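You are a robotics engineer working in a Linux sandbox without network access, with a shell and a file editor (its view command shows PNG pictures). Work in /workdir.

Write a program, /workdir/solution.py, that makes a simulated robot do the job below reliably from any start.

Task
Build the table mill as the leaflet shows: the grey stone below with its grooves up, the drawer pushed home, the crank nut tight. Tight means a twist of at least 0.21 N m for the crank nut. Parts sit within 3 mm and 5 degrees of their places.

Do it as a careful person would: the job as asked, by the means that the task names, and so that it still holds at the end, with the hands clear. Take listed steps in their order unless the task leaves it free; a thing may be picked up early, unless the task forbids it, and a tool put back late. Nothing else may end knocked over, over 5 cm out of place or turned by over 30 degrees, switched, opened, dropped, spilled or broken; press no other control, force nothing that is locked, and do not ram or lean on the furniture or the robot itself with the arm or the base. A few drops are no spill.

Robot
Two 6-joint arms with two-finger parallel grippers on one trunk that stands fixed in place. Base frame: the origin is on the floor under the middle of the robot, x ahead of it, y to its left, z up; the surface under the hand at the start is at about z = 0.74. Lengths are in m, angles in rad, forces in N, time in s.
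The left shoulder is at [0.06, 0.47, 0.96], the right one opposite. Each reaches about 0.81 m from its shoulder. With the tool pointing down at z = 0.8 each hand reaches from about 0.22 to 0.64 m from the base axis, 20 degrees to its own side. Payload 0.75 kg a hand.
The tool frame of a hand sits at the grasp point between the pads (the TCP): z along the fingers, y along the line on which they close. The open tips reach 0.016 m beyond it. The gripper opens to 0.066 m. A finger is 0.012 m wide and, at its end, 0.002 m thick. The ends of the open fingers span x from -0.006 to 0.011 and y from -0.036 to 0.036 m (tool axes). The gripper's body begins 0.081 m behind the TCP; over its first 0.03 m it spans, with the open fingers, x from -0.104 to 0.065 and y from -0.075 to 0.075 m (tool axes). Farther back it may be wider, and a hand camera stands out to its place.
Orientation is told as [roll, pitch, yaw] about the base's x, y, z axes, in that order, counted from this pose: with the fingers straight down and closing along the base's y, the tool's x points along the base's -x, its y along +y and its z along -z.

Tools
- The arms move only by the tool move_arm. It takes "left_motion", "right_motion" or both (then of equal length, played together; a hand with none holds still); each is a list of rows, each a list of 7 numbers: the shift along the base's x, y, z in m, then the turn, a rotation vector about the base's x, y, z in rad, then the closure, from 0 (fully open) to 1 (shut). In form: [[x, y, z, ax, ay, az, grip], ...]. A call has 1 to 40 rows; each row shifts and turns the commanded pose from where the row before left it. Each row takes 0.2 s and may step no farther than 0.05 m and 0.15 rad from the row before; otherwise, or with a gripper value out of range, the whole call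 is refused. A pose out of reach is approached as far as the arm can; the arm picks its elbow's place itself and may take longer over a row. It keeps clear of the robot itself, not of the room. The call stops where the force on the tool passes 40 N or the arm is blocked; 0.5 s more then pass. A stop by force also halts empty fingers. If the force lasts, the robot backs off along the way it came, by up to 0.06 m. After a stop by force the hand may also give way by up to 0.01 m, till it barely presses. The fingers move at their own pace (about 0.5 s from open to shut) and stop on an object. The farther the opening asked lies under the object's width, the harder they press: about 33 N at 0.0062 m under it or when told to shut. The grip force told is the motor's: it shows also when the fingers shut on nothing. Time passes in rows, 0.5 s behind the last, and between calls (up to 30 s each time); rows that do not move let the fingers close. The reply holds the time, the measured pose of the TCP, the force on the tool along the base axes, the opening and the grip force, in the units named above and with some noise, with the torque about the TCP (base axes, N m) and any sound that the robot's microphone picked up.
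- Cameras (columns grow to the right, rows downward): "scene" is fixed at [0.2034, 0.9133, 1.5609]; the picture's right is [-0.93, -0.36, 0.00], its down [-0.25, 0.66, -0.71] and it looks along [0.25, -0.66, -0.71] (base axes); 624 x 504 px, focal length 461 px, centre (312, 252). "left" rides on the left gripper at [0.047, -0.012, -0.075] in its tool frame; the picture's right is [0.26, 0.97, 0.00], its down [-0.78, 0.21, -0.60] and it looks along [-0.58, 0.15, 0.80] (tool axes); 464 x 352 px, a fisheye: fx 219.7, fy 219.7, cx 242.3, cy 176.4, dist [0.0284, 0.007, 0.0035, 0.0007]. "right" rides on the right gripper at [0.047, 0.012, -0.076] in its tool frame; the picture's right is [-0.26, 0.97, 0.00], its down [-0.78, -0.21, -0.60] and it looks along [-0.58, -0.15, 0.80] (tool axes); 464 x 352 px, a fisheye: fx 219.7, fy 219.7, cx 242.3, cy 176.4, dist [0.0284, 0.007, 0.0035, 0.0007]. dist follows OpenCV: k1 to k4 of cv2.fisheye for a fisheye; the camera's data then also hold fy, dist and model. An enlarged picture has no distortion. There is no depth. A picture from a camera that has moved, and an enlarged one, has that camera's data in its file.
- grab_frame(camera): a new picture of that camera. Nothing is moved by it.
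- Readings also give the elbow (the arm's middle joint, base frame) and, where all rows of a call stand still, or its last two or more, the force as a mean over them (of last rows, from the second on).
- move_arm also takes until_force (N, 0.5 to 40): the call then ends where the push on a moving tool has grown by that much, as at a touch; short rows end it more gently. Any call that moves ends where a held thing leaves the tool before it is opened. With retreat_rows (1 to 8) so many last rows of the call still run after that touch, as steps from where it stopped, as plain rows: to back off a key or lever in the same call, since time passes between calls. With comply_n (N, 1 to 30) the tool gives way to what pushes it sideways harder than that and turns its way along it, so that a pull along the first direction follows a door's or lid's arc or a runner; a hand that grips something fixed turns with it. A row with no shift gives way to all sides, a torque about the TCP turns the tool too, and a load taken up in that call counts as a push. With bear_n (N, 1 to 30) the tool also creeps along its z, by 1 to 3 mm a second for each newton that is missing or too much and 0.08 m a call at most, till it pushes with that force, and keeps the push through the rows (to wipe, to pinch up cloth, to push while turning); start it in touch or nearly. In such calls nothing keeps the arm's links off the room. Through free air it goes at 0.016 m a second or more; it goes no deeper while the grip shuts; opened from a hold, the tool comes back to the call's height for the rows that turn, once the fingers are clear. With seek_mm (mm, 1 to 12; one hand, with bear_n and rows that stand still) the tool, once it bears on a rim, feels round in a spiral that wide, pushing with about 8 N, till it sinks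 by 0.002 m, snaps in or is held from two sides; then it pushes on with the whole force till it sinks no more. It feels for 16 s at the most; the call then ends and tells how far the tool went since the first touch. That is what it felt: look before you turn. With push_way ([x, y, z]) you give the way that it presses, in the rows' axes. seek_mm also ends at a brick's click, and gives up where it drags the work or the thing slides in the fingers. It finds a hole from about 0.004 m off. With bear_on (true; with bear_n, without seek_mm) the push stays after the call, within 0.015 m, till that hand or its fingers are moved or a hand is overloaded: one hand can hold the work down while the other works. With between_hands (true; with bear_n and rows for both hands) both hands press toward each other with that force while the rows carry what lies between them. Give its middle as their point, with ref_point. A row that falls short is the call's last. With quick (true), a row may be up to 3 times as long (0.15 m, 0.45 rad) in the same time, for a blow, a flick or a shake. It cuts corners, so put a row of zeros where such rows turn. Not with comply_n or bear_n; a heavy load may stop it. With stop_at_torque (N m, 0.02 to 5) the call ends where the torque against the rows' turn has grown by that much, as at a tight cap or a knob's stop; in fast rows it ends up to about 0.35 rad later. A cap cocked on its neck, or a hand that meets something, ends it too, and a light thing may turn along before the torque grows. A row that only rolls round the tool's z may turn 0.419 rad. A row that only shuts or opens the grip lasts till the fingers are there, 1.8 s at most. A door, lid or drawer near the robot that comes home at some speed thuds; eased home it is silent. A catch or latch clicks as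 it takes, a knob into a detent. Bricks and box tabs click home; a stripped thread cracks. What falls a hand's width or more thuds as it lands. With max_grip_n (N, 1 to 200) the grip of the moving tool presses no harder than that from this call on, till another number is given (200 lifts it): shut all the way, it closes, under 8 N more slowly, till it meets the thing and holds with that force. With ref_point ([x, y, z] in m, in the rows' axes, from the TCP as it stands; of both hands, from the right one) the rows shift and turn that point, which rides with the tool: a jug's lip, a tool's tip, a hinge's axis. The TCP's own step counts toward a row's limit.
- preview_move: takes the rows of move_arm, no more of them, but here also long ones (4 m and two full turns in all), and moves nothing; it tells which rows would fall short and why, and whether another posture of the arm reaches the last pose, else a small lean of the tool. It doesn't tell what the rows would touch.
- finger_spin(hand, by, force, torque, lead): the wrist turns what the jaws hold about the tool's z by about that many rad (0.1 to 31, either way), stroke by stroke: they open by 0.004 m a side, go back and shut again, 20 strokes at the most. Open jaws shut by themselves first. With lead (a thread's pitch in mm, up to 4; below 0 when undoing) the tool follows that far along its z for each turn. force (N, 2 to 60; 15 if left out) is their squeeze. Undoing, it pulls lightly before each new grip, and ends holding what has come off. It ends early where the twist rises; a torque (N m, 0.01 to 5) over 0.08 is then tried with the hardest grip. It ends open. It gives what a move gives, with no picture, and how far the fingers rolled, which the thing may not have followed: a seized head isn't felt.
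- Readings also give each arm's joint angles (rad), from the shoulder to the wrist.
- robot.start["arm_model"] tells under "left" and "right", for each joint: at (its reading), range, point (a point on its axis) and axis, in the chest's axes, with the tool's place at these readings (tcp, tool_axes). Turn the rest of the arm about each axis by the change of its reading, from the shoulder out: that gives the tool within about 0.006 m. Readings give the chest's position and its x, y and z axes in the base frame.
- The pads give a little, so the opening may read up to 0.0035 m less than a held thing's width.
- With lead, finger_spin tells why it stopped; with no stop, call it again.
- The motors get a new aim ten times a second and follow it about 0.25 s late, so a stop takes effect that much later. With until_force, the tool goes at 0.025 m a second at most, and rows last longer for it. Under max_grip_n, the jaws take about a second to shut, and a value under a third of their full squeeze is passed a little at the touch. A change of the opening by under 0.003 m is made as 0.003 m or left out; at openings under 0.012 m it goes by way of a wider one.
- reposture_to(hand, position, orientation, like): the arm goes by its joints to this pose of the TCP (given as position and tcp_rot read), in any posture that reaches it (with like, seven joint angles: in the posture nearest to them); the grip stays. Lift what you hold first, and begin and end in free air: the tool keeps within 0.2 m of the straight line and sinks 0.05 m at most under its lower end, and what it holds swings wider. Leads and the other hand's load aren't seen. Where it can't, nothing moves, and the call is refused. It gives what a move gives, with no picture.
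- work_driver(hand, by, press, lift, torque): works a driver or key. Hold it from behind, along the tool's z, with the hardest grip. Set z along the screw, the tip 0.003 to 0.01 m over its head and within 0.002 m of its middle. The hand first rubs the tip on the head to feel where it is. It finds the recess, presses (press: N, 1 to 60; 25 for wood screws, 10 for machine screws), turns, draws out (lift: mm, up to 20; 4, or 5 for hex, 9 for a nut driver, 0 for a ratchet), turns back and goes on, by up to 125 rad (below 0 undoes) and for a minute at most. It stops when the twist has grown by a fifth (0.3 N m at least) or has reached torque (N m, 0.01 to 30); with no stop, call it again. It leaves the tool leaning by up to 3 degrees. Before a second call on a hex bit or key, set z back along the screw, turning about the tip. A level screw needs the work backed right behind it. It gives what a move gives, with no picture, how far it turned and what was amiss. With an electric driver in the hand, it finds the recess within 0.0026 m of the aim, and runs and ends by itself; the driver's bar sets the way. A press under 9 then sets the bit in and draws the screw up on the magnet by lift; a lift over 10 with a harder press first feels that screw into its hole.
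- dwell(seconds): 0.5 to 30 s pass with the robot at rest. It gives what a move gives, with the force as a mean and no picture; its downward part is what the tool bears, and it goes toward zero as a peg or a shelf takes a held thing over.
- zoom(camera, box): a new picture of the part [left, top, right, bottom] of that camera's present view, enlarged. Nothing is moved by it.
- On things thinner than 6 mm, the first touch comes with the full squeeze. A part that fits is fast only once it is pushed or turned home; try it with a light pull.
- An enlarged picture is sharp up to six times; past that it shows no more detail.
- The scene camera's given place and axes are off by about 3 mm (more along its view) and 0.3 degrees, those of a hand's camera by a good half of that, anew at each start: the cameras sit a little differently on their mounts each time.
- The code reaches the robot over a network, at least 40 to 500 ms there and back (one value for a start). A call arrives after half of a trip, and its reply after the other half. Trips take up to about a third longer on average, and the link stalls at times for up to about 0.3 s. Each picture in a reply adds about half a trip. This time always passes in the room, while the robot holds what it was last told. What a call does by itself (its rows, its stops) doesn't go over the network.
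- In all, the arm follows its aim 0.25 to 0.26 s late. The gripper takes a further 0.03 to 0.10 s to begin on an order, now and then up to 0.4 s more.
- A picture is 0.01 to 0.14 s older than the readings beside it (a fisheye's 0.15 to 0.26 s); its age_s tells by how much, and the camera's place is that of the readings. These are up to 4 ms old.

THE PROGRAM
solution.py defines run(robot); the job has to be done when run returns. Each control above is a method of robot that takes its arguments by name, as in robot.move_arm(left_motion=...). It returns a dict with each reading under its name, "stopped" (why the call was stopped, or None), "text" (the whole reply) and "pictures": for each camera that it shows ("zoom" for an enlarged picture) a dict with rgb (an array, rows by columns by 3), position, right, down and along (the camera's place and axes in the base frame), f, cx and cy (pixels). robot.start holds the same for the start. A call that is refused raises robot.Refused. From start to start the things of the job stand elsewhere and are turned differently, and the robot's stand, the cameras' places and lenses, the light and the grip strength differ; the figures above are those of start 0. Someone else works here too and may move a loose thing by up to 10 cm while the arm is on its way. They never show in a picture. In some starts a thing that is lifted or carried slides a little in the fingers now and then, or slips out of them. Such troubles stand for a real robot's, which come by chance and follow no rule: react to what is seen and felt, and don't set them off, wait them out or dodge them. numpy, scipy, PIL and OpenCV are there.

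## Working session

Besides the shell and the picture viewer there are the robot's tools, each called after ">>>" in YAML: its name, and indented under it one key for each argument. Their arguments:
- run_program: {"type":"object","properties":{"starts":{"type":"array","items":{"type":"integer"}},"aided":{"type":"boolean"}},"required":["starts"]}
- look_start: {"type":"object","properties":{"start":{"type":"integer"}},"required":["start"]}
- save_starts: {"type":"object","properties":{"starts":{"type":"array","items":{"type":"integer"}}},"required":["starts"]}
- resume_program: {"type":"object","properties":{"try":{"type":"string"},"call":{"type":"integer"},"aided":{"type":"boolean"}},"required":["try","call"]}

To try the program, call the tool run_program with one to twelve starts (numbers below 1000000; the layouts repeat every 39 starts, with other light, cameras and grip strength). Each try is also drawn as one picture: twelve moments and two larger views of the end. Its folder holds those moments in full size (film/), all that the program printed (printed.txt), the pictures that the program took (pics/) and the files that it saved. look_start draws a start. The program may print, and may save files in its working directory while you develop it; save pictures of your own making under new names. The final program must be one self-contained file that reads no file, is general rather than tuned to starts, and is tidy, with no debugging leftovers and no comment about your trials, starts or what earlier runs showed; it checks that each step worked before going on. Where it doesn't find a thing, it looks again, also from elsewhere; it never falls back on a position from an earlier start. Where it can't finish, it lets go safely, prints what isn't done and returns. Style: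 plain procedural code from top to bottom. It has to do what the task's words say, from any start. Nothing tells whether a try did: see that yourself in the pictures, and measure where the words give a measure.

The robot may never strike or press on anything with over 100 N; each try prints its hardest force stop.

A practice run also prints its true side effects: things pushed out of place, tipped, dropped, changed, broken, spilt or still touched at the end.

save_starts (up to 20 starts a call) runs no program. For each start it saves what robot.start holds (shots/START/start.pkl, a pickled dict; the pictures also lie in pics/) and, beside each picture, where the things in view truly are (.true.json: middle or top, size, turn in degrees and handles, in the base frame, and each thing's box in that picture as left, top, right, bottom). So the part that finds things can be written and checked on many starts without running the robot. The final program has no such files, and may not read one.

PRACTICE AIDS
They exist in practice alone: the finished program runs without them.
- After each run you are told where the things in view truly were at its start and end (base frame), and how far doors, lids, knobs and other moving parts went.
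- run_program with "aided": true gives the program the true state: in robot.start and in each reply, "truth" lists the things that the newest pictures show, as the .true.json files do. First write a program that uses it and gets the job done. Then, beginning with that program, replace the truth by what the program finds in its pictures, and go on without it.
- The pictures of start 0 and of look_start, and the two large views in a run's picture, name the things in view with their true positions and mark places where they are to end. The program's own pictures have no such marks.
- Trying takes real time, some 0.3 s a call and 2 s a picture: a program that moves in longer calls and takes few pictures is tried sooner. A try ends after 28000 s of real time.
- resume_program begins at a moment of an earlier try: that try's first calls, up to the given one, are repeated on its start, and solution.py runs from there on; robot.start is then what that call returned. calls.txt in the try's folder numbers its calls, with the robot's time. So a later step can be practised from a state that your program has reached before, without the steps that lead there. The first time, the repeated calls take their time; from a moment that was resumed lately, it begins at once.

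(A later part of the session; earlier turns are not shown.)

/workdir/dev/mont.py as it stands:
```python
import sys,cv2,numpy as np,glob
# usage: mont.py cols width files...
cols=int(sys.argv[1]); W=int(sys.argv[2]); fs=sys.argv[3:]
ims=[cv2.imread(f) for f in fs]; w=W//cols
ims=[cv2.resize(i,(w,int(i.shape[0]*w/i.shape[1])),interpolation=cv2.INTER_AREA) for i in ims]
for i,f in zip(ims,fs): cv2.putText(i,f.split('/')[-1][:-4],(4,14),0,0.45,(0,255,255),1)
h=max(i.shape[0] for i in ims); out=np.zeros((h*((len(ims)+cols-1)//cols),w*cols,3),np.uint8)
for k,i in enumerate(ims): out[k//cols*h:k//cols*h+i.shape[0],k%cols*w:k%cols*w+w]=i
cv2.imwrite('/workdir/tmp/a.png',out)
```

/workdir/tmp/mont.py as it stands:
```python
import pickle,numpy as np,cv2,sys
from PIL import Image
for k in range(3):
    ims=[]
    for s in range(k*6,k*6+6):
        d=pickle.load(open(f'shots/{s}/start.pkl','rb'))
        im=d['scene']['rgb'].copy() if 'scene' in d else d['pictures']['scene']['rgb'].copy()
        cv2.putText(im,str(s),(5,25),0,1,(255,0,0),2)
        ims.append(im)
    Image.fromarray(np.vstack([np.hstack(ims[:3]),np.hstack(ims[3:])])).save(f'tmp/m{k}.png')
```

```bash
cd /workdir; grep -n "^left runner" runs/052_start89/joints.txt | head -42 | awk '{printf "%s q=%s %s %s %s %s %s | aim=%s %s %s %s %s %s | F=%s %s %s T=%s %s %s\n",$1,$3,$4,$5,$6,$7,$8,$9,$10,$11,$12,$13,$14,$21,$22,$23,$24,$25,$26}'; ls runs/052_start89/dbg | tr '\n' ' '; sed -n 380,416p runs/052_start89/calls.txt | cut -c1-150
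```

```text
229:left q=-0.4799 0.6392 1.6592 -0.6265 0.9515 1.9294 | aim=-0.4752 0.5946 1.6366 -0.6396 0.9646 1.9295 | F=0.1 -0.7 -9.7 T=0.01 -0.02 0.05
230:left q=-0.4823 0.6241 1.6411 -0.6127 0.9775 1.8948 | aim=-0.484 0.5777 1.6159 -0.6261 0.9907 1.8958 | F=0.3 0.3 -10.5 T=0.04 0.01 0.05
231:left q=-0.4881 0.6007 1.6389 -0.6043 0.9921 1.8755 | aim=-0.4885 0.5517 1.6222 -0.6193 1.0046 1.8786 | F=4.1 -1.5 -10.4 T=-0.02 -0.01 0.04
232:left q=-0.4875 0.579 1.6246 -0.5907 1.0277 1.8509 | aim=-0.4882 0.5327 1.5975 -0.6039 1.0406 1.8494 | F=0.3 -0.6 -10.0 T=-0.01 0.01 0.04
233:left q=-0.4873 0.5666 1.6215 -0.5849 1.0419 1.8468 | aim=-0.4812 0.5186 1.6018 -0.5999 1.052 1.8487 | F=2.4 -1.9 -10.0 T=-0.01 0.04 0.03
234:left q=-0.7476 1.01 0.4555 -0.1624 1.1217 0.2642 | aim=-0.7412 0.9421 0.5508 -0.1928 1.0567 0.2871 | F=-14.3 13.5 -6.7 T=-0.19 0.06 -0.05
236:left q=-0.7475 1.0243 0.4827 -0.161 1.1054 0.2613 | aim=-0.7356 0.9238 0.5858 -0.1982 1.0414 0.2971 | F=17.2 -15.9 -5.0 T=0.05 0.25 0.08
237:left q=-0.7457 1.0263 0.5616 -0.1643 1.0664 0.2851 | aim=-0.7457 1.0263 0.5616 -0.1643 1.0664 0.2851 | F=-14.0 12.6 -5.8 T=-0.23 0.02 -0.16
238:left q=-0.7452 1.0512 0.4769 -0.1581 1.1324 0.2713 | aim=-0.7483 1.0309 0.5101 -0.159 1.1124 0.2738 | F=-6.0 4.7 -3.5 T=0.01 0.2 -0.06
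239:left q=-0.7456 1.0659 0.3957 -0.1569 1.1991 0.2671 | aim=-0.7426 1.0294 0.466 -0.1585 1.1582 0.272 | F=-13.1 12.1 -6.2 T=-0.17 0.07 -0.05
240:left q=-0.7453 1.0848 0.3862 -0.1552 1.2086 0.2595 | aim=-0.7439 1.0159 0.466 -0.157 1.1714 0.2683 | F=14.0 -12.8 -5.5 T=0.0 0.2 -0.14
241:left q=-0.7451 1.084 0.3872 -0.1553 1.2085 0.2597 | aim=-0.7436 1.0157 0.466 -0.1571 1.1716 0.2685 | F=13.92 -12.83 -5.33 T=0.02 0.18 -0.08
242:left q=-0.745 1.0783 0.3984 -0.1562 1.2011 0.261 | aim=-0.7432 1.016 0.466 -0.1573 1.1714 0.269 | F=13.0 -11.7 -5.3 T=0.0 0.22 -0.06
243:left q=-0.7449 1.0684 0.3886 -0.1557 1.2248 0.257 | aim=-0.743 0.9981 0.466 -0.1563 1.1891 0.2662 | F=8.5 -8.0 -7.3 T=-0.1 0.11 -0.05
244:left q=-0.7454 1.0627 0.3707 -0.1534 1.2365 0.2537 | aim=-0.7434 0.9984 0.466 -0.1561 1.1887 0.2658 | F=-7.1 7.4 -7.5 T=-0.22 0.06 -0.08
245:left q=-0.7453 1.0583 0.3718 -0.1522 1.2362 0.2496 | aim=-0.7467 0.9982 0.466 -0.1544 1.1885 0.2623 | F=-8.3 8.0 -6.8 T=-0.19 0.07 -0.05
246:left q=-0.7454 1.0738 0.3878 -0.1507 1.2237 0.2465 | aim=-0.7471 0.9988 0.466 -0.1543 1.1877 0.262 | F=17.6 -14.6 -5.6 T=-0.05 0.28 -0.02
247:left q=-0.7447 1.0598 0.3782 -0.153 1.2462 0.2516 | aim=-0.7445 0.9819 0.466 -0.1545 1.2049 0.2619 | F=7.0 -6.0 -6.8 T=-0.04 0.16 -0.03
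248:left q=-0.7452 1.0629 0.378 -0.1528 1.24 0.25 | aim=-0.7426 0.989 0.466 -0.1559 1.1982 0.2651 | F=11.2 -10.3 -4.8 T=-0.03 0.19 -0.01
249:left q=-0.7451 1.0652 0.3845 -0.1521 1.232 0.2493 | aim=-0.7437 0.9908 0.466 -0.1555 1.1961 0.2643 | F=14.7 -14.2 -5.4 T=0.02 0.22 0.01
250:left q=-0.7455 1.0523 0.372 -0.1523 1.2401 0.2504 | aim=-0.7436 0.989 0.466 -0.1554 1.198 0.264 | F=4.9 -5.5 -4.3 T=0.01 0.27 -0.01
252:left q=-0.745 1.0642 0.4452 -0.15 1.2077 0.2528 | aim=-0.745 1.0642 0.4452 -0.15 1.2077 0.2528 | F=-10.5 9.2 -0.9 T=-0.16 -0.19 -0.05
253:left q=-0.7454 1.0684 0.4384 -0.1477 1.2191 0.2518 | aim=-0.7474 1.0385 0.466 -0.1486 1.2121 0.2495 | F=7.6 -7.4 -2.6 T=-0.21 -0.28 -0.21
254:left q=-0.7454 1.0616 0.4509 -0.1472 1.2163 0.2522 | aim=-0.7439 1.0345 0.466 -0.15 1.2166 0.2525 | F=1.4 -0.8 -4.4 T=-0.23 -0.26 -0.18
255:left q=-0.7461 1.0635 0.4464 -0.1457 1.2226 0.2505 | aim=-0.746 1.0294 0.466 -0.1488 1.2214 0.2495 | F=0.1 0.2 -6.6 T=-0.33 -0.21 -0.28
256:left q=-0.7463 1.0623 0.448 -0.1465 1.2225 0.2525 | aim=-0.7439 1.0297 0.466 -0.1497 1.2214 0.2517 | F=-1.7 1.3 -6.4 T=-0.31 -0.25 -0.21
257:left q=-0.7464 1.0659 0.439 -0.1472 1.2323 0.2517 | aim=-0.7429 1.0144 0.466 -0.1493 1.2366 0.2503 | F=15.2 -15.2 -8.2 T=-0.42 -0.29 -0.32
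258:left q=-0.7465 1.0593 0.4234 -0.1468 1.2626 0.2498 | aim=-0.7417 1.0065 0.466 -0.1494 1.2446 0.2504 | F=15.7 -15.5 -1.8 T=-0.11 -0.07 -0.19
259:left q=-0.746 1.0412 0.4606 -0.1485 1.2417 0.249 | aim=-0.7401 1.0072 0.466 -0.1501 1.2442 0.2522 | F=16.7 -16.2 -2.6 T=-0.11 -0.06 -0.11
260:left q=-0.7442 1.0328 0.4492 -0.1476 1.2779 0.2477 | aim=-0.7383 0.9934 0.466 -0.1502 1.2581 0.2519 | F=0.8 -1.5 -6.0 T=-0.05 0.11 -0.06
261:left q=-0.7442 1.0302 0.4472 -0.1472 1.275 0.2427 | aim=-0.742 0.999 0.466 -0.1489 1.252 0.2489 | F=-12.5 10.7 -6.1 T=-0.18 0.08 -0.05
262:left q=-0.7441 1.0314 0.4441 -0.1472 1.2768 0.2425 | aim=-0.7417 1.001 0.466 -0.1491 1.2501 0.2495 | F=-12.7 11.9 -5.9 T=-0.21 0.07 -0.04
263:left q=-0.7443 1.0315 0.4416 -0.1462 1.2739 0.2419 | aim=-0.7399 1.0025 0.466 -0.15 1.2488 0.2516 | F=-1.2 1.6 -2.5 T=-0.01 0.21 -0.03
264:left q=-0.7443 1.0312 0.4428 -0.1462 1.273 0.2421 | aim=-0.74 1.0034 0.466 -0.15 1.2479 0.2517 | F=-2.6 2.3 -3.1 T=0.01 0.23 -0.04
265:left q=-0.7441 1.0423 0.4439 -0.1464 1.2803 0.2412 | aim=-0.7429 0.99 0.466 -0.1481 1.2607 0.2466 | F=11.4 -9.6 -5.3 T=-0.13 0.14 -0.04
266:left q=-0.744 1.0336 0.4601 -0.1463 1.2747 0.2421 | aim=-0.7421 0.9908 0.466 -0.1485 1.2601 0.2475 | F=-2.0 2.2 -7.4 T=-0.22 0.1 -0.03
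267:left q=-0.7436 1.0319 0.4504 -0.1477 1.2825 0.2434 | aim=-0.7409 0.9872 0.466 -0.1488 1.2639 0.2482 | F=3.2 -3.2 -6.9 T=-0.18 0.03 -0.08
268:left q=-0.7444 1.0256 0.4389 -0.1441 1.2983 0.2374 | aim=-0.7438 0.9812 0.466 -0.1473 1.2693 0.2443 | F=-7.1 7.1 -7.3 T=-0.21 0.06 -0.09
269:left q=-0.744 1.0212 0.4326 -0.1453 1.3022 0.2388 | aim=-0.7393 0.9824 0.466 -0.1493 1.2688 0.2491 | F=-11.1 10.5 -7.7 T=-0.18 0.03 -0.04
270:left q=-0.7436 1.0285 0.4418 -0.1466 1.294 0.2377 | aim=-0.7424 0.9791 0.466 -0.1478 1.2716 0.2454 | F=12.9 -11.0 -3.7 T=-0.03 0.24 -0.02
271:left q=-0.7438 1.0361 0.4567 -0.1457 1.2834 0.2351 | aim=-0.7416 0.9831 0.466 -0.1483 1.2678 0.2468 | F=18.7 -17.2 -4.6 T=0.03 0.2 0.01
272:left q=-0.7437 1.0261 0.4496 -0.1455 1.3068 0.237 | aim=-0.7392 0.964 0.466 -0.1485 1.287 0.2464 | F=8.2 -8.0 -8.0 T=-0.17 0.06 0.01
0338_runner_left.jpg 0338_runner_scene.jpg 0340_runner_right.jpg 0340_runner_scene.jpg 1265_crank_right.jpg 1274_crank_right.jpg 1292_crank_right.jpg 1310_crank_right.jpg 1328_crank_right.jpg 1346_crank_right.jpg 1364_crank_right.jpg 1382_crank_right.jpg 1400_crank_right.jpg 1418_crank_right.jpg 1436_crank_right.jpg 1454_crank_right.jpg 1472_crank_right.jpg 1490_crank_right.jpg 1508_crank_right.jpg 1518_crank_right.jpg 1533_crank_right.jpg state_103.pkl state_1033.pkl state_1035.pkl state_1055.pkl state_1094.pkl state_1096.pkl state_1115.pkl state_1153.pkl state_1155.pkl state_1171.pkl state_1204.pkl state_1206.pkl state_1223.pkl state_1257.pkl state_143.pkl state_1544.pkl state_170.pkl state_172.pkl state_190.pkl state_216.pkl state_218.pkl state_235.pkl state_270.pkl state_272.pkl state_289.pkl state_33.pkl state_332.pkl state_334.pkl state_343.pkl state_35.pkl state_356.pkl state_358.pkl state_379.pkl state_385.pkl state_411.pkl state_413.pkl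 state_414.pkl state_454.pkl state_456.pkl state_481.pkl state_501.pkl state_529.pkl state_531.pkl state_55.pkl state_550.pkl state_592.pkl state_594.pkl state_609.pkl state_657.pkl state_659.pkl state_673.pkl state_722.pkl state_724.pkl state_741.pkl state_779.pkl state_796.pkl state_833.pkl state_835.pkl state_84.pkl state_850.pkl state_889.pkl state_891.pkl state_908.pkl state_944.pkl state_946.pkl state_963.pkl state_986.pkl 380 569.2 s move_arm
381 574.4 s move_arm
382 574.5 s grab_frame
383 574.8 s zoom
384 576.2 s move_arm
385 577.3 s move_arm
386 578.7 s move_arm
387 580.1 s move_arm
388 581.5 s move_arm
389 583.0 s move_arm
390 584.4 s move_arm
391 585.8 s move_arm
392 587.3 s move_arm
393 588.5 s move_arm
394 589.5 s move_arm
395 590.9 s move_arm
396 592.1 s move_arm
397 593.5 s move_arm
398 594.9 s move_arm
399 599.8 s move_arm
400 599.9 s zoom
401 600.1 s zoom
402 600.4 s grab_frame
403 601.1 s zoom
404 601.3 s zoom
405 601.4 s zoom
406 601.6 s zoom
407 601.8 s zoom
408 601.9 s zoom
409 602.1 s zoom
410 602.2 s zoom
411 602.4 s zoom
412 603.7 s zoom
413 603.9 s zoom
414 606.9 s move_arm
415 608.4 s move_arm
416 609.8 s move_arm
```

```bash
cd /workdir; grep -n -E "rynd" runs/052_start108/log.txt | head -12 | cut -c1-200; python3 dev/pics.py runs/052_start108 320 322 324 326 374 368 2>&1 | tail -8; ls runs/052_start108/dbg | grep -i rynd; cat dev/pics.py
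```

```text
6:[11 10 29]  finds rynd False 0.19@[363. 13.] 0.16@[ 670. -275.] 0.15@[711. 595.] 0.12@[ 642. -267.] 0.09@[ 523. -236.]
11:[11 10 29]  finds rynd False 0.19@[363. 13.] 0.16@[ 670. -275.] 0.15@[711. 595.] 0.12@[ 642. -267.] 0.09@[ 523. -236.]
38:[34 98 37]  finds rynd False 0.20@[366. 14.] 0.16@[ 672. -273.] -0.10@[711. 595.]
52:[34 98 57]  finds rynd False 0.23@[518. 349.] 0.17@[549. 333.] 0.15@[711. 595.] 0.13@[592. 609.] 0.11@[428. 319.]
55:[34 98 57]  finds rynd False 0.23@[518. 349.] 0.17@[549. 333.] 0.15@[711. 595.] 0.13@[592. 609.] 0.11@[428. 319.]
57:[37 133 59]  finds rynd False 0.06@[562. 294.] 0.05@[537. 291.] 0.04@[524. 285.] 0.04@[528. 302.] 0.02@[543. 300.]
58:[37 133 60]  finds rynd False 0.06@[562. 294.] 0.05@[537. 291.] 0.04@[524. 285.] 0.04@[528. 302.] 0.02@[543. 300.]
60:[39 138 62]  finds rynd False 0.19@[415. 359.] 0.16@[384. 342.] 0.14@[287. 139.] 0.14@[269. 160.] 0.14@[287. 149.]
61:[39 138 63]  finds rynd False 0.19@[415. 359.] 0.16@[384. 342.] 0.14@[287. 139.] 0.14@[269. 160.] 0.14@[287. 149.]
63:[41 147 66]  finds rynd False 0.12@[ 582. -151.] 0.09@[526. -97.] 0.09@[527. -97.] 0.09@[ 517. -150.] 0.07@[524. -50.]
64:[41 147 67]  finds rynd False 0.12@[ 582. -151.] 0.09@[526. -97.] 0.09@[527. -97.] 0.09@[ 517. -150.] 0.07@[524. -50.]
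66:[43 153 70]  finds rynd False 0.13@[263. -70.] 0.11@[228. 84.] 0.11@[228. 72.] 0.10@[227. 2.] 0.09@[ 240. -125.]
runs/052_start108/pics/354_left.png runs/052_start108/pics/356_left.png runs/052_start108/pics/359_left.png runs/052_start108/pics/361_left.png runs/052_start108/pics/412_left.png runs/052_start108/pics/405_left.png 0054_rynd_scene.jpg
0066_rynd_scene.jpg
0143_rynd_scene.jpg
0156_rynd_scene.jpg
0203_rynd_scene.jpg
0289_rynd_scene.jpg
0303_rynd_scene.jpg
0337_rynd_scene.jpg
0351_rynd_scene.jpg
import sys,os,re
# usage: pics.py rundir call... -> picture files of these calls (or the next picture call)
d=sys.argv[1]
calls=[l.split() for l in open(d+'/calls.txt') if l[0].isdigit()]
pc=[int(c[0]) for c in calls if c[-1] in('grab_frame','zoom')]
fs=sorted((f for f in os.listdir(d+'/pics') if f.endswith('.png') and int(f.split('_')[0])>0),key=lambda f:int(f.split('_')[0]))
off=len(fs)-len(pc)
for a in sys.argv[2:]:
    k=next(i for i,c in enumerate(pc) if c>=int(a)); print(d+'/pics/'+fs[k+off],end=' ')
```

```bash
cd /workdir; sed -n 440,520p runs/052_start89/log.txt | grep -E "plan_|travel|OFF|> " | cut -c1-170; grep -E "plan_fetching" runs/052_start89/log.txt | cut -c1-120
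```

```text
[474 674 120]   set_opening (1) left 44.6 -> 44.4
[481 679 123]  plan_fetching (0) runner 9.0 left tilt 30 camz -0.5 w 36.6 at [28.1 14.7 35.3]
[481 679 123]  > take runner 0.045
[482 689 124]   travel (1) left [1.2 -0.4 -2.1 -3 9.4 -5]
[496 702 124]   set_opening (1) left 0.0 -> 34.8
[501 709 124]  > set_down left 0.022 0.012
[502 714 124]   travel (1) right [-0.2 -0.1 -3.8 2.8 -6.2 -3.6]
[503 722 125]   travel (1) left [0.4 0.8 0.9 -25.2 0.8 -3.4]
[506 727 126]   OFF runner [1 -1.4 49.6 -22.7 61.8] yaw -0.6 left
[510 730 127]   OFF runner [-0.6 1.5 23.6 -12.3 21.2] yaw -0.6 left
[520 740 128]   OFF runner [0.2 1.1 0.3 -18.9 31.8] yaw -1.0 left
[522 743 128]   set_opening (1) left 40.9 -> 40.8
[527 746 128]   OFF runner [0.5 2 -0.4 -2.7 -6.6] yaw -2.0 free
[529 746 128] > mount case
[531 746 129]  plan_fetching (0) case 8.0 left tilt 37 camz -0.61 w 39.0 at [-28.9 32.5 78.5]
[531 746 129]  > take case 0.045
[532 754 129]   travel (1) left [-1.8 -1.7 -3.8 -2.6 -1.2 -0.1]
[545 766 129]   set_opening (1) left 0.0 -> 36.6
[550 772 129]  > set_down left 0.064 0.008 0
[551 781 130]   travel (1) left [-1.1 1.5 -3.6 -14.3 -2.6 9.2]
[555 782 133]   OFF case [1 0.3 97.2 8.8 -2.9] yaw 0.5 left
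[35 96 45]  plan_fetching (0) drawer 4.9 right tilt 14 camz -0.25 w 4.0 at [18.2 24 36.3]
[84 173 56]  plan_fetching (0) drawer 1.3 right tilt 23 camz 0.39 w 4.0 at [-11.1 -24 34.3]
[172 280 63]  plan_fetching (0) bed 8.6 left tilt 30 camz -0.49 w 41.6 at [-28.2 -7.2 27.6]
[218 346 74]  plan_fetching (0) spindle 2.7 left tilt 37 camz -0.61 w 9.7 at [0.9 3.4 62.7]
[272 413 85]  plan_fetching (0) rynd 5.4 left tilt 45 camz 0.71 w 31.8 at [2.5 9.6 16.4]
[334 488 94]  plan_fetching (0) runner 9.6 left tilt 30 camz -0.5 w 36.6 at [21.4 -23.3 35.3]
[358 522 107]  plan_fetching (0) runner 9.5 left tilt 30 camz -0.5 w 36.6 at [-26.7 17 35.3]
[481 679 123]  plan_fetching (0) runner 9.0 left tilt 30 camz -0.5 w 36.6 at [28.1 14.7 35.3]
[531 746 129]  plan_fetching (0) case 8.0 left tilt 37 camz -0.61 w 39.0 at [-28.9 32.5 78.5]
[594 818 136]  plan_fetching (0) damsel 2.5 left tilt 45 camz 0.7 w 17.4 at [5.7 5.8 51.6]
[659 904 154]  plan_fetching (0) leg1 3.0 right tilt 45 camz -0.71 w 15.9 at [-1.6 2.7 101.7]
[724 994 167]  plan_fetching (0) leg2 7.8 right tilt 30 camz 0.5 w 16.4 at [1.5 5.5 99.8]
[779 1070 181]  plan_fetching (0) leg2 2.7 left tilt 45 camz -0.71 w 15.9 at [2.2 2.3 101.7]
[835 1144 188]  plan_fetching (0) leg3 2.6 right tilt 45 camz -0.71 w 15.9 at [-0.9 3.1 101.7]
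[891 1225 197]  plan_fetching (0) leg4 0.8 right tilt 23 camz -0.38 w 16.5 at [0 -0.4 87.4]
[946 1282 208]  plan_fetching (0) frame 4.8 right tilt 15 camz -0.26 w 21.9 at [-51.6 68 18.3]
[1035 1392 219]  plan_fetching (0) hopper 4.5 right tilt 53 camz 0.79 w 4.0 at [-46 -9.5 69.1]
[1096 1480 236]  plan_fetching (0) crank 5.9 right tilt 38 camz -0.62 w 15.5 at [55.8 -0.8 37.9]
[1155 1564 256]  plan_fetching (0) lid 3.0 right tilt 53 camz -0.79 w 17.5 at [4.6 4.5 30.1]
[1206 1641 263]  plan_fetching (0) nut 1.7 right tilt 22 camz -0.37 w 26.8 at [-1 -1.6 24.1]
```

```bash
cd /workdir; sed -n 66,100p runs/052_start108/log.txt | cut -c1-170; python3 dev/mont.py 3 1500 runs/052_start108/pics/000_scene.png $(python3 dev/pics.py runs/052_start108 39 326 374 320) runs/052_start108/dbg/0303_rynd_scene.jpg
```

```text
[43 153 70]  finds rynd False 0.13@[263. -70.] 0.11@[228. 84.] 0.11@[228. 72.] 0.10@[227. 2.] 0.09@[ 240. -125.]
[43 153 72]  finds rynd False 0.13@[263. -70.] 0.11@[228. 84.] 0.11@[228. 72.] 0.10@[227. 2.] 0.09@[ 240. -125.]
[45 161 72]  calibrate left True score 0.66/384 [0.9 -1.2 1.1 -2.4 -1.1 4.7] r [0.4 -0.3 0.5 -1.6 0.4 2.8]
[45 161 73]  finds rynd False 0.23@[723. 433.] 0.22@[723. 435.] 0.21@[676. 621.] 0.20@[727. 411.] 0.20@[709. 597.]
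[45 161 74]  finds rynd False 0.31@[697. 596.] 0.23@[723. 433.] 0.22@[723. 435.] 0.21@[676. 621.] 0.20@[727. 411.]
[47 167 74]  calibrate left True score 0.67/616 [0.6 -0.1 0.2 -1.7 0.2 -0.4] r [0.4 -0.2 0.2 -1.4 -0.1 0.1]
[47 167 75]  finds rynd False 0.15@[448. 593.] 0.14@[233. 592.] 0.14@[352. 513.] 0.14@[352. 513.] 0.13@[352. 513.]
[47 167 76]  finds rynd False 0.15@[448. 593.] 0.14@[233. 592.] 0.14@[352. 513.] 0.14@[352. 513.] 0.13@[352. 513.]
[49 175 76]  calibrate right True score 0.63/700 [1.6 0.2 1.6 2.9 1 -0.1] r [0.6 -0.2 0.7 1.4 1.2 -0.3]
[49 175 79]  finds rynd False 0.12@[ 581. -162.] 0.12@[ 581. -162.] 0.10@[ 630. -399.] 0.09@[ 625. -397.] 0.09@[ 603. -392.]
[49 175 79]  finds rynd False 0.12@[ 581. -162.] 0.12@[ 581. -162.] 0.10@[ 630. -399.] 0.09@[ 625. -397.] 0.09@[ 603. -392.]
[51 181 80]  calibrate right True score 0.63/700 [-0.5 0.4 0 -3.2 1.5 -0.9] r [-0.1 0.1 0.1 -1.6 0.7 -0.3]
[51 181 82]  finds rynd False 0.13@[ 226. -236.] 0.11@[ 225. -180.] 0.10@[ 338. -181.] 0.09@[ 333. -199.] 0.09@[ 331. -251.]
[51 181 83]  finds rynd False 0.13@[ 226. -236.] 0.11@[ 225. -180.] 0.10@[ 338. -181.] 0.09@[ 333. -199.] 0.09@[ 331. -251.]
[51 181 83]  finds bed True 0.47@[545. 331.] 0.47@[420. 325.] 0.47@[420. 325.] 0.25@[549. 559.] 0.23@[540. 539.]
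[51 181 83]  finds case True 0.44@[561. 541.] 0.42@[561. 541.] 0.42@[561. 541.] 0.11@[403. 314.] 0.09@[455. 617.]
[51 181 83]  finds rynd True 0.31@[697. 596.] 0.23@[723. 433.] 0.23@[518. 349.] 0.22@[723. 435.] 0.21@[676. 621.]
[51 181 83] > mount drawer
[54 181 84]  measure rynd False score 0.32 s:0.32/205 moved [0 0 0 0 0 0]
[54 181 84]  all_in_place (3) False
[54 181 84]  > take_stock
[55 193 84]   travel (1) left [1.4 -0.8 3.2 5.1 -0.5 2.5]
[56 201 84]   travel (1) right [-0.6 -0.5 1 3.7 3.8 -2.2]
[57 201 84]   check_base 0.71/700 [0.2 0 -0.9]
[66 201 85]   measure drawer True score 0.79 s:0.77/261 s:0.81/236 moved [1.5 -1.8 -1.8 -2.6 -3.1 1.2]
[66 201 85]   measure spindle True score 0.68 s:0.64/37 s:0.70/34 s:0.71/39 moved [0 0 0 -0.6 -1 0]
[66 201 87]   measure rynd True score 0.46 s:0.45/60 s:0.47/70 moved [0.5 1.2 0.2 65.7 -64.7 46.9]
[66 201 87]   measure case False score 0.00 moved [0 0 0 0 0 0]
[66 201 87]   measure leg1 True score 0.81 s:0.80/126 s:0.83/114 s:0.81/136 moved [0.1 -0.2 -0.1 0.5 0.3 0]
[66 201 87]   measure leg2 True score 0.79 s:0.78/121 s:0.81/110 s:0.77/133 moved [0.2 -0.2 -0.1 -0.1 0.2 0]
[66 201 87]   measure leg3 True score 0.78 s:0.77/121 s:0.79/110 s:0.79/130 moved [0 0.1 -0.1 2.9 2.7 0]
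[66 201 87]   measure leg4 True score 0.76 s:0.77/117 s:0.76/107 s:0.75/97 moved [-0.1 0.1 0 3.4 2.2 0]
[66 201 87]   measure frame True score 0.78 s:0.79/300 s:0.80/300 s:0.78/300 s:0.76/300 moved [-0.2 0.2 0.1 0.2 0 0.2]
[66 201 87]   measure hopper True score 0.72 s:0.69/300 s:0.74/300 s:0.72/300 moved [-0.6 0.6 0.5 0.1 -0.2 0.1]
[66 201 88]   measure crank True score 0.75 s:0.74/245 s:0.74/222 s:0.80/137 moved [-0.3 0.2 0.3 -3.2 -3.7 -1.9]
```

View /workdir/tmp/a.png

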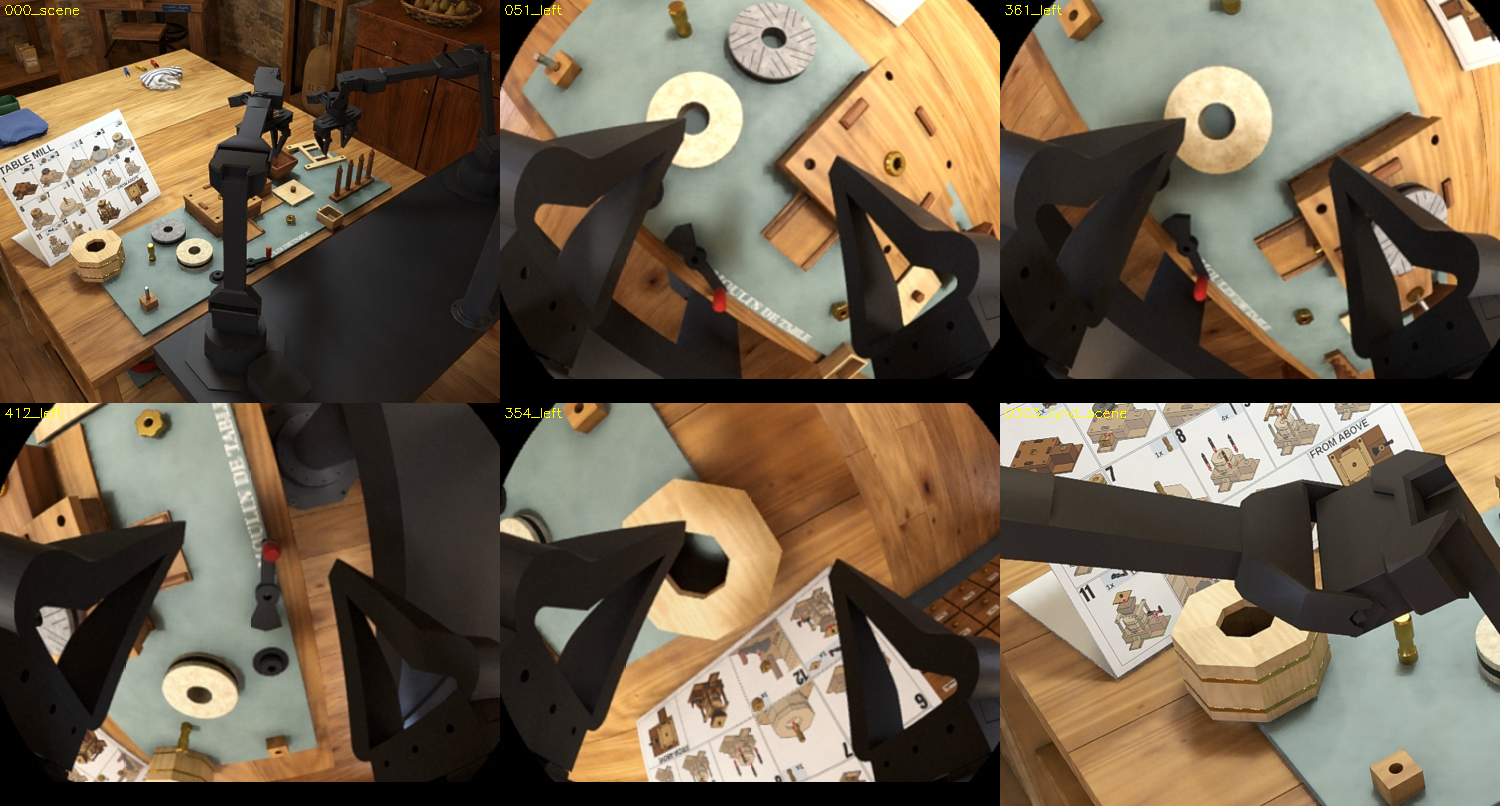

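```bash
cd /workdir; sed -n 1,45p runs/052_start108/calls.txt | tr '\n' ';'; python3 dev/mont.py 3 1500 $(python3 dev/pics.py runs/052_start108 13 15 17 19 21 6)
```

```text
1 5.2 s move_arm;2 10.4 s move_arm;3 10.4 s grab_frame;4 12.3 s zoom;5 12.4 s zoom;6 12.5 s zoom;7 12.6 s zoom;8 12.7 s zoom;9 12.8 s zoom;10 12.9 s zoom;11 13.0 s zoom;12 45.4 s move_arm;13 45.5 s grab_frame;14 49.5 s move_arm;15 49.6 s grab_frame;16 54.4 s move_arm;17 54.5 s grab_frame;18 57.3 s move_arm;19 57.4 s grab_frame;20 59.8 s move_arm;21 59.9 s grab_frame;22 70.7 s move_arm;23 72.3 s move_arm;24 77.1 s move_arm;25 77.2 s grab_frame;26 81.2 s move_arm;27 81.3 s grab_frame;28 86.1 s move_arm;29 86.2 s grab_frame;30 89.0 s move_arm;31 89.1 s grab_frame;32 91.5 s move_arm;33 91.5 s grab_frame;34 97.8 s move_arm;35 129.1 s move_arm;36 132.7 s move_arm;37 132.7 s grab_frame;38 138.4 s move_arm;39 138.5 s grab_frame;40 146.6 s move_arm;41 146.7 s grab_frame;42 153.2 s move_arm;43 153.3 s grab_frame;44 161.2 s move_arm;45 161.2 s grab_frame;
```

View /workdir/tmp/a.png

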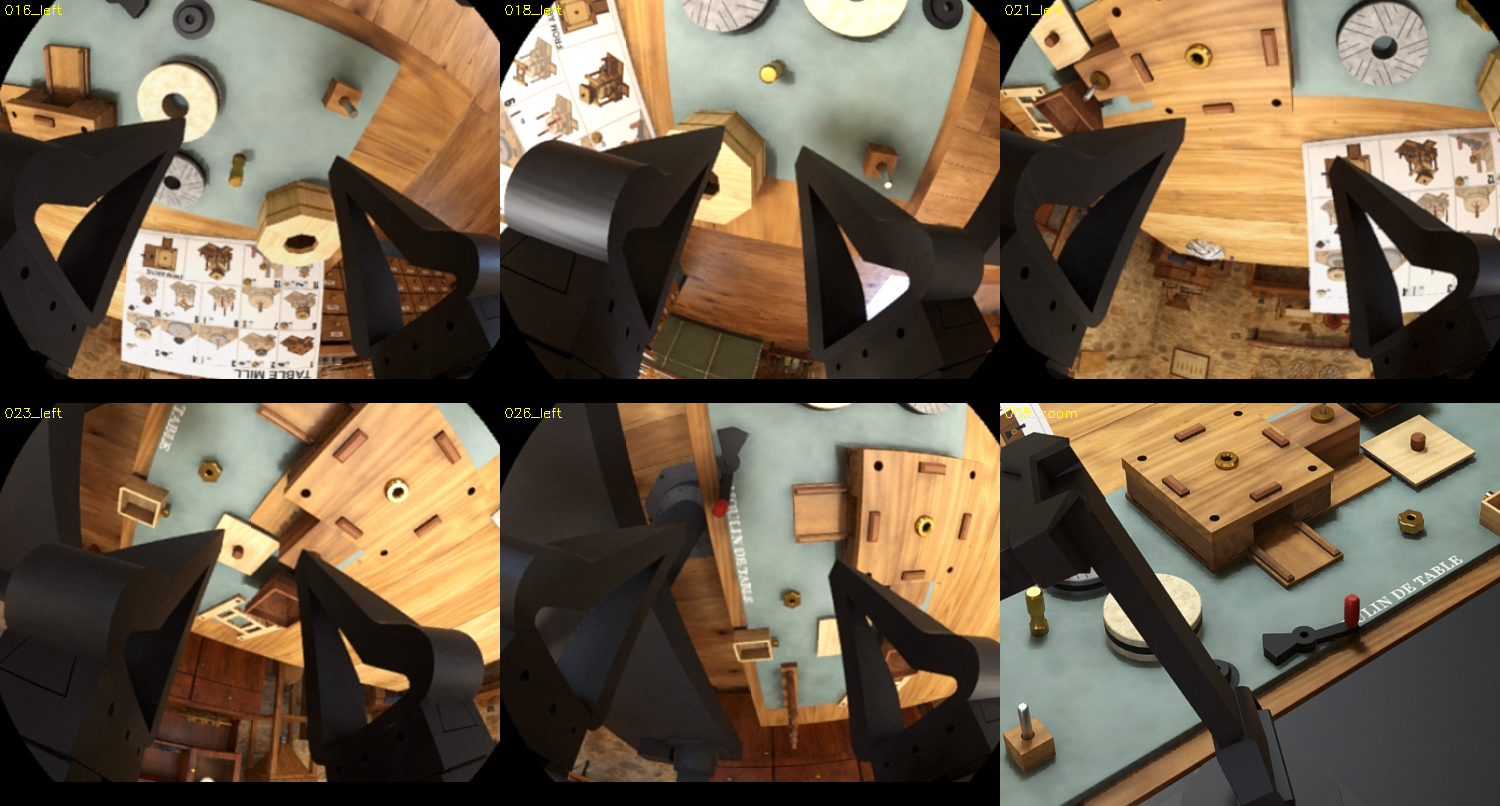

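```bash
cd /workdir; cat src/30_vision.py
```

```text
# ---------------------------------------------------------------- pictures and rays

def picture(data):
    """A picture with its camera's pose and its colour gradients."""
    R = np.array([data['right'], data['down'], data['along']], float).T
    image = cv2.GaussianBlur(data['rgb'].astype(np.float32), (0, 0), 0.8)
    light = cv2.GaussianBlur(image.mean(2), (0, 0), 3)
    valid = np.ones(light.shape, np.uint8)
    dist = data['dist'] if data.get('model') == 'fisheye' else None
    if dist is not None:
        v, u = np.indices(light.shape)
        valid = (np.hypot(u - data['cx'], v - data['cy']) < 1.08 * data['f']).astype(np.uint8)
    valid = cv2.erode(valid, np.ones((7, 7)), borderType=cv2.BORDER_CONSTANT, borderValue=0)
    return dict(T=pose(data['position'], Rotation.from_matrix(R).as_matrix()), f=data['f'], dist=dist, maps={},
                c=np.array([data['cx'], data['cy']]) - 0.5, valid=valid, gain=1 / (light + 30), robot=[],
                gx=cv2.Sobel(image, -1, 1, 0) / 8, gy=cv2.Sobel(image, -1, 0, 1) / 8)


def project(pic, points):
    X = (points - pic['T'][:3, 3]) @ pic['T'][:3, :3]
    if pic['dist'] is None:
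        return X[..., :2] / np.maximum(X[..., 2:], 1e-4) * pic['f'] + pic['c']
    r = np.maximum(np.hypot(X[..., 0], X[..., 1]), 1e-9)
    a = np.arctan2(r, X[..., 2])
    a = a * np.polyval(np.r_[pic['dist'][::-1], 1], a * a)
    return X[..., :2] * (a / r * pic['f'])[..., None] + pic['c']


def nearest_pixels(pic, u):
    h, w = pic['valid'].shape
    return np.clip(u[..., 1] + 0.5, 0, h - 1).astype(int), np.clip(u[..., 0] + 0.5, 0, w - 1).astype(int)


def in_view(pic, points):
    return pic['valid'][nearest_pixels(pic, project(pic, points))] > 0


def hidden(eye, points, bodies, slack=0.5 * MM):
    """Which points lie behind one of the bodies, (mesh, pose) pairs, as seen from eye."""
    out = np.zeros(len(points), bool)
    rays = points - eye
    length = norm(rays)
    rays = rays / length[:, None]
    for m, T in bodies:
        to = apply(T, m['centre']) - eye
        along = np.clip(rays @ to, 0, length)
        near = np.nonzero(~out & (norm(rays * along[:, None] - to) < m['radius']))[0]
        if len(near):
            corners = (apply(T, m['V']) - eye)[m['F']]
            a, b, c = corners.transpose(1, 0, 2)
            walls = np.array([np.cross(b, c), np.cross(c, a), np.cross(a, b)])
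            volume = (walls[0] * a).sum(1)
            front = volume < -1e-14
            walls = (walls[:, front] / volume[front, None]).astype(np.float32)
            ends = (rays[near] * (length[near, None] - slack)).astype(np.float32)
            u, v, w = ends @ walls[0].T, ends @ walls[1].T, ends @ walls[2].T
            out[near] = ((u >= 0) & (v >= 0) & (w >= 0) & (u + v + w > 1)).any(1)
    return out


def outline(pic, bodies, others, gap=3.0, most=700):
    """Points on the edges of the bodies that the picture shows, with the edges' directions."""
    eye = pic['T'][:3, 3]
    starts, ends = [], []
    for m, T in bodies:
        front = ((apply(inv(T), eye) - m['V'][m['F'][:, 0]]) * m['N']).sum(1)[m['sides']] > 0
        E = m['E'][(m['drawn'] & front.any(1)) | (front[:, 0] != front[:, 1])]
        starts.append(apply(T, m['V'][E[:, 0]]))
        ends.append(apply(T, m['V'][E[:, 1]]))
    a, b = np.concatenate(starts), np.concatenate(ends)
    total = np.r_[0, np.cumsum(norm(unit(a - eye) - unit(b - eye)) * pic['f'] + 1e-9)]
    at = np.arange(0.5, total[-1], max(gap, total[-1] / (5 * most)))
    k = np.searchsorted(total, at) - 1
    points = a[k] + (b - a)[k] * ((at - total[k]) / (total[k + 1] - total[k]))[:, None]
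    seen = np.nonzero(in_view(pic, points))[0]
    seen = seen[~hidden(eye, points[seen], pic['robot'] + others + bodies)]
    if len(seen) > most:
        seen = seen[np.linspace(0, len(seen) - 1, most).astype(int)]
    return points[seen], unit(b - a)[k[seen]]


def linearise(pic, points, along, centre):
    """Pixels, edge normals, and the pixels' change under a small motion about centre."""
    u = project(pic, points)
    J = np.stack([(project(pic, points + e * 1e-5) - u) / 1e-5 for e in np.eye(3)], -1)
    t = unit((J @ along[:, :, None])[..., 0])
    return u, np.c_[-t[:, 1], t[:, 0]], np.concatenate([J, np.cross((points - centre)[:, None], J)], -1)


def edge_peaks(pic, u, n, reach):
    """Offsets and strengths of the picture's edges along the normals."""
    s = np.arange(-reach - 1, reach + 2)
    at = (u[:, None] + s[:, None] * n[:, None]).astype(np.float32)
    gx, gy = [cv2.remap(pic[k], at, None, cv2.INTER_CUBIC, borderMode=cv2.BORDER_REPLICATE) for k in ('gx', 'gy')]
    nx, ny = n[:, 0, None, None], n[:, 1, None, None]
    across, along = norm(gx * nx + gy * ny), norm(gy * nx - gx * ny)
    left, mid, right = across[:, :-2], across[:, 1:-1], across[:, 2:]
    peak = (mid > left) & (mid >= right)
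    offset = s[1:-1] + np.where(peak, 0.5 * (left - right) / np.minimum(left - 2 * mid + right, -1e-6), 0)
    g = np.maximum(mid - 1.5 * along[:, 1:-1], 0) * (pic['gain'] * pic['valid'])[nearest_pixels(pic, at[:, 1:-1])]
    return offset, peak * g * g / (g * g + 0.045 ** 2)


def edge_maps(pic, spread):
    """For eight edge directions, how near each pixel is to such an edge (in hundredths)."""
    if spread not in pic['maps']:
        maps = []
        size = 2 * int(2 * spread) + 1
        for a in np.arange(8) * np.pi / 8:
            c, s = np.cos(a), np.sin(a)
            across, along = norm(pic['gx'] * c + pic['gy'] * s), norm(pic['gy'] * c - pic['gx'] * s)
            g = np.maximum(across - 1.2 * along, 0) * pic['gain'] * pic['valid']
            g = (g * g / (g * g + 0.05 ** 2)).astype(np.float32)
            wide = cv2.dilate(g, cv2.getStructuringElement(cv2.MORPH_ELLIPSE, (size // 2 | 1, size // 2 | 1)))
            wide = cv2.GaussianBlur(wide, (0, 0), spread / 2)
            near = (wide - 0.6 * cv2.GaussianBlur(wide, (0, 0), 3 * spread + 3)) * pic['valid']
            maps.append(np.round(100 * near).astype(np.int8))
        pic['maps'][spread] = np.array(maps)
    return pic['maps'][spread]


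def edge_votes(pic, u, n, spread):
    """The mean of the edge maps over pixels u (..., points, 2) for edges with normals n."""
    k = np.round(np.arctan2(n[:, 1], n[:, 0]) / (np.pi / 8)).astype(int) % 8
    return edge_maps(pic, spread)[(k, *nearest_pixels(pic, u))].mean(-1) / 100


# ---------------------------------------------------------------- fitting models to pictures

def spread_of(shift, turn):
    """A prior as a matrix whose columns are standard deviations of the motion."""
    return np.diag(np.r_[np.broadcast_to(shift, 3), np.broadcast_to(turn, 3)].astype(float))


def rough_guesses(pic, bodies, others, centre, prior, count):
    """The likeliest motions of the bodies within the prior, by random search on the edge maps."""
    points, along = outline(pic, bodies, others, most=260)
    if len(points) < 12:
        return []
    u, n, J = linearise(pic, points, along, centre)
    J = (J @ prior).astype(np.float32)
    size, axes = np.linalg.eigh(np.einsum('nij,nik->jk', J, J) / len(u))
    size = np.sqrt(np.maximum(size, 1e-9))
    if size.max() < 1.5:
        return []
    rng = np.random.default_rng(0)
    z = rng.normal(size=(2500, prior.shape[1])) * 1.2
    for spread in (5, 3, 3, 2, 2):
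        at = u + (z.astype(np.float32) @ J.reshape(-1, J.shape[2]).T).reshape(len(z), -1, 2)
        z = z[np.argsort(0.002 * (z * z).sum(1) - edge_votes(pic, at, n, spread))]
        best = []
        far = np.ones(len(z), bool)
        while far.any() and len(best) < 16:
            best.append(z[far.argmax()])
            far &= norm((z - best[-1]) @ axes * size) > spread
        best = np.array(best)
        noise = rng.normal(size=(70, *best.shape)) * np.minimum(0.4 * spread / size, 0.7) @ axes.T
        z = np.r_[best, (best + noise).reshape(-1, best.shape[1])]
    return list(best[:count])


def refine(pics, bodies, others, centre, prior, z, widths, most=700):
    """Draws the bodies' edges onto the pictures' edges. z is the motion in units of the prior."""
    fit = dict(motion=np.eye(4), score=0.0, count=0, support=0.0, info=np.zeros((6, 6)), z=z)
    for width in widths:
        motion = twist(prior @ z, centre)
        moved = [(m, motion @ T) for m, T in bodies]
        rows, offsets, strengths = [], [], []
        for pic in pics:
            points, along = outline(pic, moved, others, most=most)
            if len(points):
                u, n, J = linearise(pic, points, along, apply(motion, centre))
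                offset, strength = edge_peaks(pic, u, n, int(2.5 * width + 2))
                rows.append((n[:, None] @ J)[:, 0])
                offsets.append(offset)
                strengths.append(strength)
        if sum(map(len, rows)) < 8:
            return fit
        J, offset, strength = np.concatenate(rows), np.concatenate(offsets), np.concatenate(strengths)
        A = J @ prior
        step = np.zeros(len(z))
        for sigma in np.geomspace(width, max(0.6 * width, 0.6), 6):
            w = strength * np.exp(-0.5 * ((offset - (A @ step)[:, None]) / sigma) ** 2)
            total = w.sum(1)
            target = (w * offset).sum(1) / (total + 1e-9)
            weight = total / (total + 0.25) / (4 * sigma * sigma)
            H = A.T @ (A * weight[:, None]) + np.eye(len(z))
            step = np.linalg.solve(H, A.T @ (weight * target) - z)
        z = z + step
        match = (strength * np.exp(-0.5 * (offset - (A @ step)[:, None]) ** 2)).max(1)
        fit = dict(motion=twist(prior @ z, centre), score=match.mean(), count=len(J), support=match.sum(),
                   info=J.T @ (J * weight[:, None]), z=z)
    return fit


def merit(fit):
    return fit['score'] * fit['count'] / (fit['count'] + 15) - 0.002 * fit['z'] @ fit['z']


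def align(pics, bodies, others, centre, prior, enough=1.0):
    """The common motion of the bodies that makes them agree best with the pictures.
    The search goes farther afield unless the nearest fit scores enough."""
    fits = [refine(pics, bodies, others, centre, prior, np.zeros(prior.shape[1]), widths, 300)
            for widths in ((4, 2, 1.2), (1.5, 1.2))]
    if max(fit['score'] for fit in fits) < enough:
        for pic in pics:
            fits += [refine(pics, bodies, others, centre, prior, z, (2.5, 1.2), 300)
                     for z in rough_guesses(pic, bodies, others, centre, prior, 4 - len(pics) // 2)]
    return refine(pics, bodies, others, centre, prior, max(fits, key=merit)['z'], (1.5, 1.0))
```

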